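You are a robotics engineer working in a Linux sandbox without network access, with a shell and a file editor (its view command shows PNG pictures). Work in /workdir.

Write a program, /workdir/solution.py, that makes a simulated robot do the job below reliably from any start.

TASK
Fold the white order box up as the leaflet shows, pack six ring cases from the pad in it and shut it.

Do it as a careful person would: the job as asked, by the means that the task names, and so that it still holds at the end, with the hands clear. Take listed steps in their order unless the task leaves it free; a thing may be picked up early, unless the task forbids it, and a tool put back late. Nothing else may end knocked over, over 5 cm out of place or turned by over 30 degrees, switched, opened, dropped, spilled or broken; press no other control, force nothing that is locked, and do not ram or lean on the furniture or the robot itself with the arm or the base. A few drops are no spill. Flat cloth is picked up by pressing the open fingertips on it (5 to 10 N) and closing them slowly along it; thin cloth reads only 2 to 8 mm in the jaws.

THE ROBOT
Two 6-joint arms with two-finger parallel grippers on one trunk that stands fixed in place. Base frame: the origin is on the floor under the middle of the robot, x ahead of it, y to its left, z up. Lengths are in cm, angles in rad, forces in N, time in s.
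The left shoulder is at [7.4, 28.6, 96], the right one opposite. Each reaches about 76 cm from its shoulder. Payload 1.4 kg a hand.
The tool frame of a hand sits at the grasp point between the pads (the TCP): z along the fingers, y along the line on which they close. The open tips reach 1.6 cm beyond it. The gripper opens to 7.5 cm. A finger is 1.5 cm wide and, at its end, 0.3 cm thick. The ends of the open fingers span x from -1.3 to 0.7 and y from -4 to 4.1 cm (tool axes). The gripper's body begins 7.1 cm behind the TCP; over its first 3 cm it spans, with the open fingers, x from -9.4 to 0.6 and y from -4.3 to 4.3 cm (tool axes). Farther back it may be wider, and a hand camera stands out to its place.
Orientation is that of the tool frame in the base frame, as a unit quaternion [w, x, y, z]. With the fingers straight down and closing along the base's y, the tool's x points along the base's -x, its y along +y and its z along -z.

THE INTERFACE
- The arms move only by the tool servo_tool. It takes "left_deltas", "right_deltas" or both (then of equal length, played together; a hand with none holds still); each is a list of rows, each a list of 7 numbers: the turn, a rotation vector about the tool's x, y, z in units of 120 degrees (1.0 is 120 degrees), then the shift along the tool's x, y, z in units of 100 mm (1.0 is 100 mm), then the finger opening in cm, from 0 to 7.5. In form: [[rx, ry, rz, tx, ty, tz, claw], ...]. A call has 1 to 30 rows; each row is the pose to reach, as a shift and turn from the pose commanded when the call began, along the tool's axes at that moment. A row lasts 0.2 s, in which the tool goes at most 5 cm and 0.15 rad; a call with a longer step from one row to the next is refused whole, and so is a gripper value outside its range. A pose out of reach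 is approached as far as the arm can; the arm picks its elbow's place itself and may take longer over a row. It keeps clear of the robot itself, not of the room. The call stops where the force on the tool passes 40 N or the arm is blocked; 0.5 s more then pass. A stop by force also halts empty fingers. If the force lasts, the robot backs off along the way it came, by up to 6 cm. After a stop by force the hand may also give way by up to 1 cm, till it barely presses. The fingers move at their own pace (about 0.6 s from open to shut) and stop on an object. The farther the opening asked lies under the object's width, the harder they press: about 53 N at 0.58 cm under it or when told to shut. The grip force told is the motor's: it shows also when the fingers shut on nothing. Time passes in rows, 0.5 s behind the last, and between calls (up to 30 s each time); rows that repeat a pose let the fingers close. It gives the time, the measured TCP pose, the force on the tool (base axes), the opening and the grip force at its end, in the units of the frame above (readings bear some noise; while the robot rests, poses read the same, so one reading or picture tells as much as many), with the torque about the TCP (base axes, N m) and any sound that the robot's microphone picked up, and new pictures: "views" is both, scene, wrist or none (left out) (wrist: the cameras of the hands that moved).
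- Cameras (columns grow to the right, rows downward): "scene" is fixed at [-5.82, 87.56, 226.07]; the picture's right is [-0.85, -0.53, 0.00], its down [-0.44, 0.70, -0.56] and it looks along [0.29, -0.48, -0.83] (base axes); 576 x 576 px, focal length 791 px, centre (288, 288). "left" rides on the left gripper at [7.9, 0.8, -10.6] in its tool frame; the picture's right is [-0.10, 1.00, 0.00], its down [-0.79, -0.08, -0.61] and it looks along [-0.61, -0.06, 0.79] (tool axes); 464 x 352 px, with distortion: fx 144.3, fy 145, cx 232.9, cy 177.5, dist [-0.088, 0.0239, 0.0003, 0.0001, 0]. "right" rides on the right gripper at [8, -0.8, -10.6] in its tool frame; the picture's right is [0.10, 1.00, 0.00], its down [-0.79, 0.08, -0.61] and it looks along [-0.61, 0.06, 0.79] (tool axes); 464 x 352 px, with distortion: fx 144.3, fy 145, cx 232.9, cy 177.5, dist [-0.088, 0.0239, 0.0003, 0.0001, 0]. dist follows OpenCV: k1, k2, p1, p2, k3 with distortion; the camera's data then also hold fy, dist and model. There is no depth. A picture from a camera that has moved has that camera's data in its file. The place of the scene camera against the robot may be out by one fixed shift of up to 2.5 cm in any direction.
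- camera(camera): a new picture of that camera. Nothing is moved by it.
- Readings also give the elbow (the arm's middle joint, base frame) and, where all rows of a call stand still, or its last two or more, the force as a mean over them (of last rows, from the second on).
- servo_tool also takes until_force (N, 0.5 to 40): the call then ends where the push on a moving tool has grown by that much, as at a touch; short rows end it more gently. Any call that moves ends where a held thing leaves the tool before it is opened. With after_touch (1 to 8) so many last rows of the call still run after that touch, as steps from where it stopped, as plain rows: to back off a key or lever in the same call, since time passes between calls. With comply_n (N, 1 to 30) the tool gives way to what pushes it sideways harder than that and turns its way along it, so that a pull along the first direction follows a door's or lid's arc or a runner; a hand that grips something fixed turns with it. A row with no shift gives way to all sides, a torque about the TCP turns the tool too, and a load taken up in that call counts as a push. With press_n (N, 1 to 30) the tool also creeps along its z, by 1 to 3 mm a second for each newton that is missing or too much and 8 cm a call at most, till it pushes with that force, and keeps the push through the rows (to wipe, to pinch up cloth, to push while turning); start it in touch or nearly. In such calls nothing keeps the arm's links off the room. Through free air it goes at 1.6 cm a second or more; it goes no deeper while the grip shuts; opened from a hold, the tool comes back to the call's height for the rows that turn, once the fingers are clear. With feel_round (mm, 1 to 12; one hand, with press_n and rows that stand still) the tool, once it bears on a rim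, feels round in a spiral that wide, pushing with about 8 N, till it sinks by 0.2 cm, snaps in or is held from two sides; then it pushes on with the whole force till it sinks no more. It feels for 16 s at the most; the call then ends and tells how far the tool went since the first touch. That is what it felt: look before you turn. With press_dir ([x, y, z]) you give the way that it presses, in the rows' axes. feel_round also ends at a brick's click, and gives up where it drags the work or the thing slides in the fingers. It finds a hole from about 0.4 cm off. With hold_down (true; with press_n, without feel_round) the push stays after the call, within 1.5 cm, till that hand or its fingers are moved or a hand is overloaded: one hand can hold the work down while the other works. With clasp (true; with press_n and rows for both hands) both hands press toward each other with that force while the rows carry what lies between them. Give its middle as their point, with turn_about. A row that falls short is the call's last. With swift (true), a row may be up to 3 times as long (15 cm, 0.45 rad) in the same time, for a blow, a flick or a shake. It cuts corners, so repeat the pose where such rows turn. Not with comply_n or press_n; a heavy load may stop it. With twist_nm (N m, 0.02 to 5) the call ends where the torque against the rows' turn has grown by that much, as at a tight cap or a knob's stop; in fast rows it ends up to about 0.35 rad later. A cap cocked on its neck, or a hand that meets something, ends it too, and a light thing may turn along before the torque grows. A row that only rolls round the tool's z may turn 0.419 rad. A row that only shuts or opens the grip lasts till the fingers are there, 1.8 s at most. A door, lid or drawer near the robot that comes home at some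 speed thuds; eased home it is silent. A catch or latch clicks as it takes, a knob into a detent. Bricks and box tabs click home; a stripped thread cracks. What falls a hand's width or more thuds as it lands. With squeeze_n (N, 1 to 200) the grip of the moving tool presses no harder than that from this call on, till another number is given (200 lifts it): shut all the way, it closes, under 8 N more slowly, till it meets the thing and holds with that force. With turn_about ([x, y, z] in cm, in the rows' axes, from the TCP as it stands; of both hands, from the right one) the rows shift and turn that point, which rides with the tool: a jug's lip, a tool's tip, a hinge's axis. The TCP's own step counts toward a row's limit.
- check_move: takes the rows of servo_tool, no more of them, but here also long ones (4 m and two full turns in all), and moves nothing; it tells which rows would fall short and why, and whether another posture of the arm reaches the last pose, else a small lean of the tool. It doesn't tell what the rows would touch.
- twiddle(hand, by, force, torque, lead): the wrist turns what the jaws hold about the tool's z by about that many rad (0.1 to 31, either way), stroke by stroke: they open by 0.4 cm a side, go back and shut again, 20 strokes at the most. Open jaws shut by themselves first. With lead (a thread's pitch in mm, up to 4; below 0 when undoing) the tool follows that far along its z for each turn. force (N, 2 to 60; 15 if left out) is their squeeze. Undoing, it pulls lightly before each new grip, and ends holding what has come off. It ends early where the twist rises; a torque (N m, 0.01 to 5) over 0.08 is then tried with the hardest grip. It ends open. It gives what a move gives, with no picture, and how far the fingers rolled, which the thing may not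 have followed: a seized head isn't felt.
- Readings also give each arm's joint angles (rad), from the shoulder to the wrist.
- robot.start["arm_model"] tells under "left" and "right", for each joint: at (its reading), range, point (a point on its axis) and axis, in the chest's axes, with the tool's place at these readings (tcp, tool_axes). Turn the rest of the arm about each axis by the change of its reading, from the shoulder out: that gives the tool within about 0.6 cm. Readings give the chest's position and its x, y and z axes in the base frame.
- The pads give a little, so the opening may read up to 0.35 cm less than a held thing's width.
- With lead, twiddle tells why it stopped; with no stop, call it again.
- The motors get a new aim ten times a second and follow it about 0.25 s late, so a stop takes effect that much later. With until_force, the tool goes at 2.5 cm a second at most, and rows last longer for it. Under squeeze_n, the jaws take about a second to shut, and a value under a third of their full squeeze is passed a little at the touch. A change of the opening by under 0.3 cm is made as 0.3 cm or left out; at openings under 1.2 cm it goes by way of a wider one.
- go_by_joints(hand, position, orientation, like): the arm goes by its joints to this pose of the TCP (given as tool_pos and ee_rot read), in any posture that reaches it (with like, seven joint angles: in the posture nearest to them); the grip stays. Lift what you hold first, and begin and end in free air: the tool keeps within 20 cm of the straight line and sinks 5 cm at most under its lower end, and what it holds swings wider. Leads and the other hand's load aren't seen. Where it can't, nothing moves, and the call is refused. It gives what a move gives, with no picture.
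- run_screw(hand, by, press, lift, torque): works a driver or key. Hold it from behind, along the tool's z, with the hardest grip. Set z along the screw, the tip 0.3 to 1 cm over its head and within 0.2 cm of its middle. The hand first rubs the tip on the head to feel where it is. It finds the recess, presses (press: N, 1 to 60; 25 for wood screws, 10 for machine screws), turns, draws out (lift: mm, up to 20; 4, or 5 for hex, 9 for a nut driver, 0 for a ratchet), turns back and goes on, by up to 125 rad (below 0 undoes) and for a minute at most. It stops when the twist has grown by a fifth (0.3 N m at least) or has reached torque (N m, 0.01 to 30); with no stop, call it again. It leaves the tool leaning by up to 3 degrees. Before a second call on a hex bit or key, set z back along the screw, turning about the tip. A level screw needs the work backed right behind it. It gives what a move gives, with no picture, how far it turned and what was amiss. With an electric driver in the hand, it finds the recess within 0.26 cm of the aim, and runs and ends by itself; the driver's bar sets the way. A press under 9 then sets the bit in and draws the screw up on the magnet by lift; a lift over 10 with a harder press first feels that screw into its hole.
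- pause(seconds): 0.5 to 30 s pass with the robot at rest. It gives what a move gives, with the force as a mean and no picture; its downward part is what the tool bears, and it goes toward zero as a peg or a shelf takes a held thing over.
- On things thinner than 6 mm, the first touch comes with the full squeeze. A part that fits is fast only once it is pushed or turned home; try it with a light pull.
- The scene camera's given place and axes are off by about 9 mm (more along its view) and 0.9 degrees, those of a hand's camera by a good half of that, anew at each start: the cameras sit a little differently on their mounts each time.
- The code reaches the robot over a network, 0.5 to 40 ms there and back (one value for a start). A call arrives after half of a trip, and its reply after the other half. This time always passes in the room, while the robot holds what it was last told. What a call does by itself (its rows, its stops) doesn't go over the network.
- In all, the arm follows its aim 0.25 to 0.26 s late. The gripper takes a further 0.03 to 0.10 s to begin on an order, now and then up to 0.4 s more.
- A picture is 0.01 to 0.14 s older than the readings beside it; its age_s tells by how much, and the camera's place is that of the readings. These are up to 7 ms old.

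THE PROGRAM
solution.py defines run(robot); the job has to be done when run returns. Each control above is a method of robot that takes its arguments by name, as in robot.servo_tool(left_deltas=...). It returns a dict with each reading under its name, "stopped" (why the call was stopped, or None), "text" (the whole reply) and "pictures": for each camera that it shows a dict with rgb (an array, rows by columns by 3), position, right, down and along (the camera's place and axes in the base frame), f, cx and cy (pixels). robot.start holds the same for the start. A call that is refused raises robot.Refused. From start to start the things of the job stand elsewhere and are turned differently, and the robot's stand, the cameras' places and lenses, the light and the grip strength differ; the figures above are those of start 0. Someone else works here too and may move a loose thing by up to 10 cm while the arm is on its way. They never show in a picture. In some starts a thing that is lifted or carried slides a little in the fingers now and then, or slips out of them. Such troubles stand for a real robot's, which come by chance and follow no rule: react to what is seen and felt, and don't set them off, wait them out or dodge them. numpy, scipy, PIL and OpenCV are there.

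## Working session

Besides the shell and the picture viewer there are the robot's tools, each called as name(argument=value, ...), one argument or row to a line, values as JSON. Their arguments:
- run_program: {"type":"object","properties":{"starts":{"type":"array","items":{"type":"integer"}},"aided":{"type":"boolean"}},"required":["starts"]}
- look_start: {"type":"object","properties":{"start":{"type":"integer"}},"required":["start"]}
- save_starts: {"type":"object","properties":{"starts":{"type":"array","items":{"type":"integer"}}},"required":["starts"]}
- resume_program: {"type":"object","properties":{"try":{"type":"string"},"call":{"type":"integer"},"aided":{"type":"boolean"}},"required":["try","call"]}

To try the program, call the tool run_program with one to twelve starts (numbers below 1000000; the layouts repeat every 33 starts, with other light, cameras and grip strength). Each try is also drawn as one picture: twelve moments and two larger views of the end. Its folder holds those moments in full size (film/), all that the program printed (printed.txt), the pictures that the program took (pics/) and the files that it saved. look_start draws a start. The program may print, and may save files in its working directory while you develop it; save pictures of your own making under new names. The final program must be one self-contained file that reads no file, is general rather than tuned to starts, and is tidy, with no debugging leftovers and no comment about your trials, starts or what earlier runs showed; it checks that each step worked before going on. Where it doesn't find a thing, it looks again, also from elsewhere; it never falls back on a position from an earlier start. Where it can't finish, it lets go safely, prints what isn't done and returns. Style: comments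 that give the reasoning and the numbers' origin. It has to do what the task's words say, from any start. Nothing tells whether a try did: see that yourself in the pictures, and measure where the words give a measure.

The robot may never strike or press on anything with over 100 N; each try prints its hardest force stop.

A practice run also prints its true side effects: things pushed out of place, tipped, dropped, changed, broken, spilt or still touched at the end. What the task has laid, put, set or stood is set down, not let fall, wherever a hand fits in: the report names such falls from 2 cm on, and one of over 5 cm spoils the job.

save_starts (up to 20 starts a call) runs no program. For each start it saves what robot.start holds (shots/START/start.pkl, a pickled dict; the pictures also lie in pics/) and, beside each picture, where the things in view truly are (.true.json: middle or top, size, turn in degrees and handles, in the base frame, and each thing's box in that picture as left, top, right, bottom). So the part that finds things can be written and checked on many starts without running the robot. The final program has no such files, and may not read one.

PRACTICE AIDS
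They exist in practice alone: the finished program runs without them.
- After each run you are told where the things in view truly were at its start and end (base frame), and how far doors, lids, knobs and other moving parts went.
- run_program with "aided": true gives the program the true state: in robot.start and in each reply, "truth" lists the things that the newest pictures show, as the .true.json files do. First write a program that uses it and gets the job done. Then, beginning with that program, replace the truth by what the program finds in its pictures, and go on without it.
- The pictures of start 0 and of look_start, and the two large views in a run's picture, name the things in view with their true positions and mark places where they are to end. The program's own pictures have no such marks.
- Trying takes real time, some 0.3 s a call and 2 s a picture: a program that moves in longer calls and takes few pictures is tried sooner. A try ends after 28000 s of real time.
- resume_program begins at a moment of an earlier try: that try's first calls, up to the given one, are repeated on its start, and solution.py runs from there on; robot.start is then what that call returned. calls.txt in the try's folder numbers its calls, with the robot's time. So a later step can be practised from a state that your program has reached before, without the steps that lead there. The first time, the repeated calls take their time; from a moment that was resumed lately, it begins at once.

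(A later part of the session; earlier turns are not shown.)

```bash
cd /workdir; wc -l src/*.py; cat src/j_job.py
```

```text
   327 src/a_core.py
   102 src/b_model.py
   134 src/c_vis.py
    99 src/c_wfind.py
   292 src/c_wtrack.py
   136 src/c_xsurvey.py
   206 src/d_crease.py
   174 src/f_tray.py
   130 src/g_lid.py
    61 src/h_pack.py
   346 src/j_job.py
  2007 total


# ----------------------------------------------------------------------------------------------- job

class Job:
    """The steps of the leaflet, each checked in pictures and repeated where it has not worked."""

    def __init__(self, rig):
        self.rig, self.left, self.right = rig, rig.left, rig.right
        self.box = self.pad = self.farthest = None
        self.home = 14                          # the y at which the box suits both arms best
        self.loose = SIDES + ['inner wall']     # the creases that are being worked on
        self.seen = None                        # the part of the box last looked at, unless it was touched since
        self.unsuited = {}                      # for each step, the places where it was out of reach after all

    # ---- looking

    def fit(self, views, reach=4, swing=12):
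        """Update the box from some views. False if they don't show it clearly."""
        clues = [Clues(view) for view in views]
        boxes = [follow(self.box, clues, self.loose, reach, swing)]
        if 'front wall' in self.loose:
            boxes = [follow(self.box.folded(LOCKED), clues, BACK_EARS, reach, swing), *boxes]
        box = max(boxes, key=lambda box: sum(clue.score(box, PANELS) for clue in clues))
        share, count = agreement(box, clues)
        report('fit', self.box, box, self.loose, share, count)
        if share < 0.48 or count < 40 * len(views):       # the right place has 0.5 to 0.75, a wrong one under 0.45
            return False
        self.box = box
        return True

    def look(self, Y, arm=None, height=15):
        """Find the box and the angles of its loose creases from two places over this part of it.

        If the box is not about where it was, the hand looks again from elsewhere and from higher up.
        """
        if self.seen is not None and abs(Y - self.seen) < 8:
            return self.box.angles
        if not arm:
            arm = self.left
            self.rig.park(self.right)
        for rise, aside in ((0, 5), (4, -8), (2, -3), (6, 11)):
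            stands = [(self.box.at(0, Y, height + rise) + [x, y, 0], pitch) for x, y, pitch in ((4, aside, 0), (0, -aside, 12))]
            stands.sort(key=lambda stand: np.linalg.norm(stand[0] - arm.tip()[0]))
            views = [overview(self.rig, arm, *stand) for stand in stands]
            keep('look', views, self.box)
            if self.fit(views) or self.fit(views, 13, 30):
                self.seen = Y
                return self.box.angles
        raise Trouble('the box is not to be seen')

    def look_for_pad(self):
        """Find the pad's outline, which the box has to keep off."""
        views = []
        for y in (-12, -27, -42, 3, 18):
            views += [overview(self.rig, self.right, np.array([max(38, self.rig.edge + 11), y, TABLE + 19]))]
            self.pad = find_pad(views, self.rig.edge)
            if len(views) > 1 and self.pad is not None:
                log('pad', self.pad.round(1).tolist())
                return self.rig.park(self.right)
        raise Trouble('the pad is not to be seen')

    # ---- making room

    def room(self, box):
        """How far the box could move toward the pad, and how far away from the robot."""
        points = np.concatenate([EDGES[name][:, :3] @ R.T + t for name, (R, t) in box.panel_poses().items()])
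        rim = np.concatenate([np.linspace(a, b, 25) for a, b in zip(self.pad, np.roll(self.pad, 1, 0))])
        low = points[points[:, 2] < TABLE + 3.6, None, :2] - rim              # lower than the cases' tops
        # Behind the box stands its leaflet. The table is taken to be free only as far as the blank lay, or 57 cm.
        return np.min(low[..., 1], where=abs(low[..., 0]) < 2, initial=99), self.farthest - points[:, 0].max()

    def suits(self, box, steps, margin):
        to_pad, to_leaflet = self.room(box)
        if to_pad < self.pad_room - 1.5 * (1 - margin) or to_leaflet < 1.5 * (margin - 1) or box.x < self.rig.edge + 6:
            return False
        try:
            for step in steps:
                step(Rehearsal(self.rig, margin), box.folded({}))
        except OutOfReach:
            return False
        return True

    @property
    def pad_room(self):
        return 1.6 if self.box.angles['wall top'] else 4      # until the front is locked a hand works in front of it

    def best_place(self, steps, unsuited):
        """The place nearest to the usual one at which the steps can be done."""
        usual, places = max(41, self.rig.edge + 9.5), []
        for x, yaw in product(usual + np.arange(-6, 9.1, 1.5), range(-32, 33, 8)):
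            least = self.home - self.room(self.box.moved(x, self.home, yaw))[0] + self.pad_room + 0.01
            places += [self.box.moved(x, y, yaw) for y in {max(y, least) for y in self.home + np.array([-6, 0, 6])}]
        places = [box for box in places if all(apart(box, other) > 2.5 for other in unsuited)]
        places.sort(key=lambda box: abs(box.x - usual) + 0.4 * abs(box.y - self.home) + 0.15 * abs(box.yaw))
        return need(next((box for margin in (1, 0.3) for box in places if self.suits(box, steps, margin)), None), 'every place for the box')

    def slide_to(self, goal):
        """Slide the box to a place, or a part of the way."""
        box = self.box
        if box.yaw - goal.yaw > 70:             # a half turn goes by stages, with the lid passing on the robot's side
            goal = box.moved(self.rig.edge + 16, max(box.y, self.home), box.yaw - 60)
        path = []
        for place in np.linspace([box.x, box.y, box.yaw], [goal.x, goal.y, goal.yaw], 3 + int(apart(box, goal)))[1:]:
            path += [box.moved(*place)]
            path[-1].y += np.clip(1 - self.room(path[-1])[0], 0, len(path))
        handles = sorted(SIDES, key=lambda name: -box.angles[name])
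        for step in [partial(carry, path=path)] + [partial(lift, name=name) for name in handles if box.angles[name] < 12] + [
                partial(carry, path=path[:len(path) // 2])]:
            try:
                return step(self.rig, box)
            except OutOfReach:
                continue
        raise Trouble('the box cannot be moved')

    def place(self, *steps, unsuited=()):
        """Bring the box to where these steps can be done, unless it is there."""
        for _ in range(10):
            self.rig.park(self.right, self.left)
            if all(apart(self.box, other) > 1.2 for other in unsuited) and self.suits(self.box, steps, 0):
                return
            goal = self.best_place(steps, unsuited)
            log('place', self.box.x, self.box.y, self.box.yaw, '->', goal.x, goal.y, goal.yaw)
            self.look(0)
            self.slide_to(goal)
            self.seen = None
            self.look(0)
        raise Trouble('the box could not be put in a place to work at')

    def attempt(self, step, **options):
        """Do a step. If it turns out to be out of reach, move the box instead."""
        self.seen = None
        try:
            step(self.rig, self.box, **options)
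            return True
        except OutOfReach as why:
            log('  cannot', step.__name__, why)
            unsuited = self.unsuited.setdefault((step, str(options)), [])
            unsuited += [self.box.folded({})]
            self.place(partial(step, **options), unsuited=unsuited)
            return False

    # ---- the leaflet's steps

    def start_panel(self, name, Y, goal):
        """Get a flat panel off the table, up to an angle of `goal`."""
        for _ in range(10):
            angle = self.look(Y)[name]
            if angle > goal:
                return
            self.attempt(stand if angle > 9 else roll_onto if name in WINGS else lift, name=name)
        raise Trouble(f'the {name} does not come off the table')

    def fold_square(self, name, Y, goal):
        """Fold a panel until it rests about square."""
        for _ in range(8):
            self.start_panel(name, Y, 15)
            if self.box.angles[name] > goal:
                return
            goal -= 1.5 * self.attempt(overbend, name=name)       # further tries gain less and less
        raise Trouble(f'the {name} does not stay up')

    def set_ears(self, names, goal):
        for slack in (0, 0, 0, 2, 4, 6, 8, 10):
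            angles = self.look(8 if names == BACK_EARS else -8)
            open_ones = [name for name in names if angles[name] < goal - slack]
            if not open_ones:
                return
            self.attempt(fold_ears, names=open_ones)
        raise Trouble('the ears do not stay folded in')

    def close_front(self):
        """Roll the front strip over the ears. The sides have to stand square, or the ears' tops wedge in the fold."""
        self.loose = SIDES + FRONT_EARS + BACK_EARS + ['front wall', 'inner wall']
        upright = dict.fromkeys(SIDES, 84)
        for _ in range(16):
            angles = self.look(-6)
            leaning = [name for name in SIDES if angles[name] < upright[name]]
            if angles['wall top']:
                return
            if min(angles[name] for name in FRONT_EARS) < 65:
                self.set_ears(FRONT_EARS, 74)
            elif leaning:                       # folding an ear pulls its side wall outward
                for name in leaning:
                    upright[name] -= 3 * self.attempt(stand, name=name)
            elif angles['front wall'] + angles['inner wall'] < 9:
                self.attempt(lift, name='inner wall')
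            else:
                self.attempt(raise_front if angles['front wall'] < 32 else lock_front)
        raise Trouble('the front wall does not lock')

    def raise_lid(self):
        def all_at_the_lid(rig, box):
            for step in (start_lid, raise_back, packing_plan, shut_lid):
                step(rig, box)

        for goal in (84, 90, 93):
            self.loose = BACK_EARS + ['back wall', 'lid', 'lid flap']
            self.set_ears(BACK_EARS, goal)      # the back wall would jam on them
            self.place(all_at_the_lid)
            for _ in range(4):
                angles = self.look(24)
                if angles['back wall'] + angles['lid'] < 5:
                    self.attempt(start_lid)
                elif self.attempt(raise_back):
                    break
            if self.look(-2, self.right)['back wall'] > 25:
                return
        raise Trouble('the back wall does not stay up')

    def fold(self):
        self.place(*[partial(overbend, name=name) for name in SIDES], partial(lift, name='inner wall'))
        for name in sorted(SIDES, key=lambda name: -self.box.angles[name]):
            self.loose += [ear for ear in FRONT_EARS + BACK_EARS if PANELS[ear][0] == name]
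            self.fold_square(name, 0, 86)
        self.start_panel('inner wall', -7, 10)
        self.set_ears(BACK_EARS, 86)
        self.set_ears(FRONT_EARS, 76)
        self.close_front()
        log('FRONT DONE')
        self.loose = BACK_EARS + WINGS + ['lid flap']
        self.start_panel('lid flap', 24, 38)
        for name in WINGS:
            self.start_panel(name, 22, 9)
        for name in WINGS:
            self.fold_square(name, 22, 83)
        log('WINGS DONE')
        self.home = 4
        self.raise_lid()

    # ---- packing and shutting

    def cases_in(self, view):
        """The ring cases that a view shows in the box and those outside it, each as centre and yaw."""
        inside, outside = [], []
        for centre, yaw, score in find_cases(view):
            X, Y, _ = self.box.local(centre)
            off_pad = -cv2.pointPolygonTest(self.pad, centre[:2].tolist(), True)
            if abs(X) < SIDE_X and abs(Y) < BACK_Y:
                inside += [(centre, yaw)]
            elif off_pad < 1 or score > 0.6 and (off_pad < 12 or np.hypot(X, Y) < 25):        # other things are blue, too
                outside += [(centre, yaw)]
        return inside, outside

    def next_case(self):
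        """The case outside the box that is nearest to the arm, so that the hand's camera passes over none."""
        middle = np.r_[self.pad.mean(0), TABLE + 17]
        for point in (middle - [7, 0, 0], middle + [-12, 10, 0], middle + [2, -6, 0], self.box.at(-8, -14, 19), self.box.at(8, -12, 19)):
            cases = self.cases_in(overview(self.rig, self.right, point))[1]
            if cases:
                return min(cases, key=lambda case: np.linalg.norm(case[0] - self.right.root))

    def pack_one(self, centre, yaw, index):
        """Try to bring a case to the place with this index. True if it was held until it stood there."""
        rig, arm = self.rig, self.right
        for _ in range(3):                      # look again from close by, in case it has been moved
            heading, slant, there = choose_grip(arm, centre, yaw, packing_plan(rig, self.box)[index][2])
            rig.travel(arm, case_grip(arm, centre, heading, slant, OPEN, 7))
            cases = self.cases_in(rig.view(arm))[1]
            if not cases:
                return False
            before, (centre, yaw) = centre, min(cases, key=lambda case: np.linalg.norm(case[0] - centre))
            if np.linalg.norm(centre - before) < 2:
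                break
        heading, slant, there = choose_grip(arm, centre, yaw, packing_plan(rig, self.box)[index][2])
        report('case', centre, yaw, heading, slant, there)
        if not pick_case(rig, centre, heading, slant):
            return False
        for reach, swing in ((3, 8), (13, 30), (3, 8)):
            place, heading, _ = packing_plan(rig, self.box)[index]
            rig.travel(arm, case_grip(arm, place, heading, there, CASE - 0.4, 6.2))
            if not holds_case(arm):
                return False
            before, view = self.box, rig.view(arm)
            keep('over', [view], self.box)
            if self.fit([view], reach, swing) and apart(self.box, before) < 1.5:
                break
        set_case(rig, *packing_plan(rig, self.box)[index][:2], there)
        return True

    def count_cases(self):
        """The centres of the cases in the box."""
        self.seen = None
        self.look(-2, self.right)
        views = [overview(self.rig, self.right, self.box.at(X, -1, 17)) for X in (7, 1)]
        keep('count', views, self.box)
        centres = []
        for centre, _ in sum((self.cases_in(view)[0] for view in views), []):
            if all(np.linalg.norm(centre - other) > 3 for other in centres):
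                centres += [centre]
        return centres

    def pack(self):
        free, set_down, self.loose = list(range(6)), 0, []
        for _ in range(14):
            case = self.next_case()
            if case and free and self.pack_one(*case, free[0]):
                free, set_down = free[1:], set_down + 1
                if free:
                    continue
            centres = self.count_cases()        # one may have slipped from the fingers into the box
            log('count', [self.box.local(centre)[:2].round(1).tolist() for centre in centres])
            if len(centres) >= 6 or set_down >= 6 and not case:
                return
            free = [i for i, (place, *_) in enumerate(packing_plan(self.rig, self.box))
                    if all(abs(self.box.axes.T @ (centre - place)).max() > 4.3 for centre in centres)]
        raise Trouble('not all six ring cases are in the box')

    def shut(self):
        self.loose = ['back wall', 'lid', 'lid flap']
        for _ in range(4):
            self.rig.park(self.right)
            shut_lid(self.rig, self.box)
            self.seen = None
            angles = self.look(-4, self.right)
            if min(angles['back wall'], angles['lid']) > 80:
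                return
        raise Trouble('the lid does not stay shut')

    def prepare(self):
        self.box = survey(self.rig)
        self.look_for_pad()
        self.farthest = 0
        self.farthest = max(57, self.rig.edge + 31, -self.room(self.box)[1])


def apart(a, b):
    """How far, roughly, the walls of one box are from those of another."""
    return np.hypot(a.x - b.x, a.y - b.y) + abs(a.yaw - b.yaw) / 4


def main(robot):
    job = Job(Rig(robot))
    stages = [('finding the things', job.prepare), ('folding', job.fold), ('packing', job.pack), ('shutting', job.shut)]
    try:
        while stages:
            stages[0][1]()
            log('DONE', stages[0][0])
            stages.pop(0)
    except (Trouble, robot.Refused) as trouble:
        print(f'Not done: {", ".join(name for name, _ in stages)}, because {trouble}.')
    for arm in job.rig.arms:
        try:
            job.rig.park(arm)
        except (Trouble, robot.Refused) as trouble:
            print(f'The {arm.name} hand is not parked, because {trouble}.')
```

```bash
cd /workdir; cat src/a_core.py
```

```text
"""Fold the white order box, pack six ring cases in it and shut it.

Lengths are in cm, forces in N and angles in degrees, except joint angles and rotation vectors (rad).
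"""
import copy
import re
from contextlib import contextmanager
from functools import partial
from itertools import product, takewhile

import cv2
import numpy as np
from scipy.ndimage import maximum_filter1d
from scipy.optimize import least_squares
from scipy.spatial.transform import Rotation

TABLE = 75.0                                    # height of the table's top
UP = np.array([0.0, 0.0, 1.0])
TIP = np.array([-0.3, 0.0, 1.6])                # middle between the fingers' ends, in tool axes
OPEN = 7.5
# Corners of the fingers' broad ends, the gripper's body and the camera, from TIP.
BULK = np.array([[x, side * y, z] for side in (1, -1) for x, y, z in
                 ((-9.2, 2.5, -5.7), (-9.1, 4.3, -8.7), (0.9, 4.3, -8.7), (9.7, 2, -10.7))])
NEAREST = 29.5                                  # at a smaller x a hand meets the robot's trunk
DOWN = np.diag([-1.0, 1.0, -1.0])               # fingers down, the camera on the robot's side


class Trouble(Exception):
    """A step that did not work and cannot be made good."""


class OutOfReach(Trouble):
    """A step that the arms cannot do where the box is."""


def need(found, what):
    """Passes on what was found; where there is nothing, `what` is out of reach."""
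    if not found:
        raise OutOfReach(f'{what} is out of reach')
    return found


def sin(degrees):
    return np.sin(np.radians(degrees))


def cos(degrees):
    return np.cos(np.radians(degrees))


def unit(v):
    return np.asarray(v, float) / np.linalg.norm(v)


def turn(vector):
    return cv2.Rodrigues(np.asarray(vector, float))[0]


def turn_of(R):
    return Rotation.from_matrix(R).as_rotvec()


def yawed(degrees):
    return turn(np.radians(degrees) * UP)


def wrapped(degrees):
    return (degrees + 180) % 360 - 180


def tool_axes(along, closing):
    """Orientation with the fingers pointing `along` and closing as nearly along `closing` as they can."""
    z = unit(along)
    y = unit(closing - z * (z @ closing))
    return np.column_stack([np.cross(y, z), y, z])


# ---------------------------------------------------------------------------------------------- arms

class Arm:
    """Closed-form model of one arm (lengths from robot.start["arm_model"]) and its calibration.

    A waypoint is an array of the six joint angles, as the motors read them, and the finger opening.
    """
    LOW = np.array([-2.583, -1.536, 0.45, -1.536, 0.035, -2.059])     # the elbow is kept off full stretch
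    HIGH = np.array([3.019, 2.059, 3.054, 1.536, 3.107, 2.059])
    STIFFNESS = np.array([7500, 7500, 7500, 1000, 1000, 1000.0])      # N cm per rad, measured by pressing
    UPPER, FORE, BEND = 26.4, 25.23, 0.2402
    PARK = np.array([-0.3, 0.05, 1.7, 1.3, np.pi / 2, -0.3, OPEN])    # high up, and out of the other arm's way

    def __init__(self, name, start):
        self.name = name
        self.side = 1 if name == 'right' else -1
        self.root = np.array([6.0, -30.0 * self.side, 96.0])
        self.offsets = np.zeros(6)              # true joint angles less the readings
        self.shift = np.zeros(3)                # true place of the arm less the nominal one
        self.mount = np.zeros(6)                # turn and shift of the camera on its mount, in tool axes
        self.read(start)
        self.sent = np.r_[self.q, min(OPEN, self.width)]      # the waypoint that the robot aims at
        self.lost = False                       # whether a stop has left that aim in doubt

    def read(self, reply):
        self.q = np.delete(reply[self.name + '_joint angles'], 2)     # the third reading is a dummy
        self.width = reply[self.name + '_gripper_width']
        self.grip = reply[self.name + '_grasp_force']
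        self.force = np.array(reply[self.name + '_ft_force'])
        w, x, y, z = reply[self.name + '_ee_rot']
        self.reading = np.array(reply[self.name + '_tool_pos']), Rotation.from_quat([x, y, z, w]).as_matrix()

    def forward(self, q):
        """Nominal TCP position, tool axes and Jacobian at joint angles q."""
        azimuth = self.side * q[0]
        out = np.array([np.cos(azimuth), np.sin(azimuth), 0])
        across = np.cross(UP, out)

        def link(angle):
            return out * np.sin(angle) + UP * np.cos(angle)

        shoulder = self.root + 2 * out
        elbow = shoulder + self.UPPER * link(q[1])
        wrist = elbow + self.FORE * link(q[1] + q[2] - self.BEND)
        stem = link(q[1] + q[2] + q[3])
        centre = wrist + 7.4 * stem
        x0 = np.cross(across, stem)
        swing = self.side * (np.pi / 2 - q[4])
        z = stem * np.cos(swing) + across * np.sin(swing)
        x = x0 * np.cos(self.side * q[5]) + np.cross(z, x0) * np.sin(self.side * q[5])
        p = centre + 4.4 * x + 16.64 * z
        axes = np.array([self.side * UP, across, across, across, self.side * x0, self.side * z])
        points = np.array([self.root, shoulder, elbow, wrist, centre, centre])
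        return p, np.column_stack([x, np.cross(z, x), z]), np.c_[np.cross(axes, p - points), axes].T

    def inverse(self, p, R):
        """Nominal joint angles for a TCP pose; NaN where the pose is too far."""
        centre = p - 4.4 * R[:, 0] - 16.64 * R[:, 2] - self.root
        azimuth = np.arctan2(centre[1], centre[0])
        out = np.array([np.cos(azimuth), np.sin(azimuth), 0])
        across = np.cross(UP, out)
        z = R[:, 2]
        pitch = np.arctan2(z @ out, z[2]) % (2 * np.pi)
        stem = out * np.sin(pitch) + UP * np.cos(pitch)
        wrist = centre - 7.4 * stem
        r, h = wrist @ out - 2, wrist[2]
        c = (r * r + h * h - self.UPPER ** 2 - self.FORE ** 2) / (2 * self.UPPER * self.FORE)
        if abs(c) > 1:
            return np.full(6, np.nan)
        fold = np.arccos(c)
        raised = np.arctan2(r, h) - np.arctan2(self.FORE * np.sin(fold), self.UPPER + self.FORE * c)
        x0 = np.cross(across, stem)
        return np.array([self.side * azimuth, raised, fold + self.BEND, pitch - raised - fold - self.BEND,
                         np.pi / 2 - self.side * np.arcsin(np.clip(z @ across, -1, 1)),
                         self.side * np.arctan2(R[:, 0] @ np.cross(z, x0), R[:, 0] @ x0)])

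    def slack(self, waypoint):
        """How far (rad) a waypoint keeps off the joints' limits; below 0 it is out of reach."""
        q = waypoint[:6]
        return -1.0 if np.isnan(q).any() else min((q - self.LOW).min(), (self.HIGH - q).min())

    def facing(self, point, pitch=0.0):
        """Tool axes for an unbent wrist at this point, the fingers pitched outward from straight down."""
        return yawed(np.degrees(np.arctan2(*(point - self.root)[1::-1]))) @ turn([0, -np.radians(pitch), 0]) @ DOWN

    def tip(self, q=None):
        """True middle between the fingers' ends, and true tool axes."""
        p, R, _ = self.forward((self.q if q is None else q[:6]) + self.offsets)
        return p + self.shift + R @ TIP, R

    def aim(self, tip, R, opening, push=None, at=None):
        """Waypoint that truly puts the fingers' ends at `tip`, pushing with the force `push` at the point `at`.

        The joints are springs, so a force is made by commanding each joint past its place by torque / stiffness.
        Its angles are NaN where the pose is too far, or where the hand would lie on the table.
        """
        p = tip - R @ TIP
        q = self.inverse(p - self.shift, R) if tip[2] + (BULK @ R[2]).min() > TABLE + 0.5 else np.full(6, np.nan)
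        if push is not None and not np.isnan(q).any():
            lever = (tip if at is None else at) - p
            q = q + self.forward(q)[2].T @ np.r_[push, np.cross(lever, push)] / self.STIFFNESS
        return np.r_[q - self.offsets, opening]


class Rig:
    """The robot: plays waypoints on one arm or both and keeps the readings."""

    def __init__(self, robot):
        self.robot = robot
        self.left, self.right = self.arms = [Arm(name, robot.start) for name in ('left', 'right')]
        self.reply = robot.start
        self.clicks = 0                         # how many the microphone has heard
        self.edge = None                        # x of the table's near edge

    def take(self, reply):
        self.reply = reply
        self.clicks += 'click' in reply['text']
        for arm in self.arms:
            arm.read(reply)
        return reply

    @staticmethod
    def rows_between(arm, a, b):
        """Rows needed from waypoint a to b: a row may go 5 cm and 0.15 rad."""
        steps = np.linspace(a[:6], b[:6], 5)
        poses = [arm.forward(q)[:2] for q in steps]
        pace = max(max(np.linalg.norm(p1 - p0) / 4.6, np.linalg.norm(turn_of(R0.T @ R1)) / 0.14)
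                   for (p0, R0), (p1, R1) in zip(poses, poses[1:]))
        return max(1, int(np.ceil(4 * pace)))

    @staticmethod
    def rows(arm, way):
        """Waypoints as the robot takes them: turns and shifts from its present aim, in the tool's axes."""
        p0, R0, _ = arm.forward(arm.sent)
        poses = [arm.forward(w) for w in way]
        return {arm.name + '_deltas': [[*(turn_of(R0.T @ R) / np.radians(120)).tolist(), *(R0.T @ (p - p0) / 10).tolist(),
                                        float(np.clip(w[6], 0, OPEN))] for w, (p, R, _) in zip(way, poses)]}

    def clear(self, arm, way):
        """Whether an arm can take these waypoints without meeting its limits, the trunk or the other arm."""
        if min(map(arm.slack, way)) < 0.02:
            return False
        some = list(np.linspace(arm.sent, way[0], 4)[1:-1]) + [way[i] for i in np.linspace(0, len(way) - 1, 12).astype(int)]
        return 'fall short' not in self.robot.check_move(**self.rows(arm, some))['text']

    def steps(self, arm, way):
        return [w for a, b in zip([arm.sent, *way], way) for w in np.linspace(a, b, self.rows_between(arm, a, b) + 1)[1:]]

    def move(self, arm, *way):
        """Take an arm through waypoints. True if it got to the end."""
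        need(min(map(arm.slack, way)) > -0.03, f'a pose of the {arm.name} hand')
        steps, slides = self.steps(arm, way), 0
        while steps:
            part, steps = steps[:30], steps[30:]
            reply = self.take(self.robot.servo_tool(**self.rows(arm, part)))
            arm.sent = part[-1]
            if reply['stopped'] or 'out of reach' in reply['text']:
                log('   STOP', why(self))
                self.after_stop(arm)
                slides += 1
                if 'left the tool' not in str(reply['stopped']) or slides > 4:
                    return False
                # Card that slides between the fingers ends a call as if it were lost. Here it is meant to slide.
                row = int(re.search(r'stopped in row (\d+)', reply['text'])[1])
                steps = self.steps(arm, part[row - 1:] + steps)
        return True

    def after_stop(self, arm):
        """After a stop both arms aim at about where they are. The other one may have been pressing, and does so again."""
        other = self.left if arm is self.right else self.right
        aim = other.sent
        for each in self.arms:
            each.sent, each.lost = np.r_[each.q, each.sent[6]], True
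        if abs(aim - other.sent).max() > 0.05:
            self.take(self.robot.servo_tool(**self.rows(other, self.steps(other, [aim]))))
            other.sent = aim

    def fly(self, arm, *way):
        """A move that ends in free air. Rows are relative, so an aim that is in doubt is set anew there."""
        self.move(arm, *way)
        if arm.lost or abs(arm.q - way[-1][:6]).max() > 0.05:
            p, R, _ = arm.forward(way[-1])
            x, y, z, w = Rotation.from_matrix(R).as_quat()
            try:
                self.take(self.robot.go_by_joints(hand=arm.name, position=p.tolist(), orientation=[w, x, y, z],
                                                  like=np.insert(way[-1][:6], 2, 0).tolist()))
            except self.robot.Refused as refusal:
                log('   REFUSED', str(refusal)[:200])
                raise OutOfReach(f'a pose of the {arm.name} hand is out of reach') from refusal
            log('   resync', arm.name, (arm.q - way[-1][:6]).round(3), self.reply['t'])
            arm.sent, arm.lost = np.r_[way[-1][:6], arm.sent[6]], False

    def travel(self, arm, goal):
        """Go from one place in free air to another, raised where the way by the joints would sag."""
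        lowest, way = min(arm.tip(arm.sent)[0][2], arm.tip(goal)[0][2]), []
        for w in np.linspace(arm.sent, goal, 2 + self.rows_between(arm, arm.sent, goal) // 4)[1:-1]:
            tip, R = arm.tip(w)
            raised = arm.aim(tip + max(0, lowest - tip[2]) * UP, R, w[6])
            way += [raised if arm.slack(raised) > 0 else w]
        self.fly(arm, *way, goal)

    def rise(self, arm):
        """Go straight up, to above the raised lid if the arm can."""
        tip, R = arm.tip(arm.sent)
        way = [arm.aim(tip + z * UP, R, arm.sent[6]) for z in np.arange(3, TABLE + 25 - tip[2], 3)]
        way = list(takewhile(lambda w: arm.slack(w) > 0, way))
        if way:
            self.move(arm, *way)

    def park(self, *arms):
        for arm in arms:
            if abs(arm.PARK - arm.sent).max() > 0.01:
                self.rise(arm)
                self.travel(arm, arm.PARK)

    def first_clear(self, arm, ways):
        """The first of some lists of waypoints that the arm can take, or None."""
        return next((way for way in ways if self.clear(arm, way)), None)

    def view(self, arm=None):
        """A new picture from an arm's camera, or else from the scene camera."""
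        for _ in range(8 if arm else 0):        # the soft arm swings on after a move, and a picture is a little old
            before = arm.q
            self.take(self.robot.pause(seconds=0.5))
            if abs(arm.q - before).max() < 0.004:
                break
        name = arm.name if arm else 'scene'
        return View(self.robot.camera(camera=name)['pictures'][name], arm)


class Rehearsal(Rig):
    """Stands in for the rig, so that a step's own checks tell whether it could be done. Nothing moves.

    The margin, 0 to 1, narrows the joints' ranges and the table, for a place that the box will only get near.
    """

    def __init__(self, rig, margin):
        self.rig, self.edge = rig, rig.edge + margin
        self.left, self.right = self.arms = [copy.copy(arm) for arm in rig.arms]
        for arm in self.arms:
            arm.LOW, arm.HIGH = Arm.LOW + 0.04 * margin, Arm.HIGH - 0.04 * margin

    def clear(self, arm, way):
        return min(map(arm.slack, way)) > 0.02 and self.rig.clear(getattr(self.rig, arm.name), way)

    def move(self, arm, *way):
        arm.sent, arm.q, arm.width = way[-1], way[-1][:6], way[-1][6]
        return True

    fly = travel = move
```

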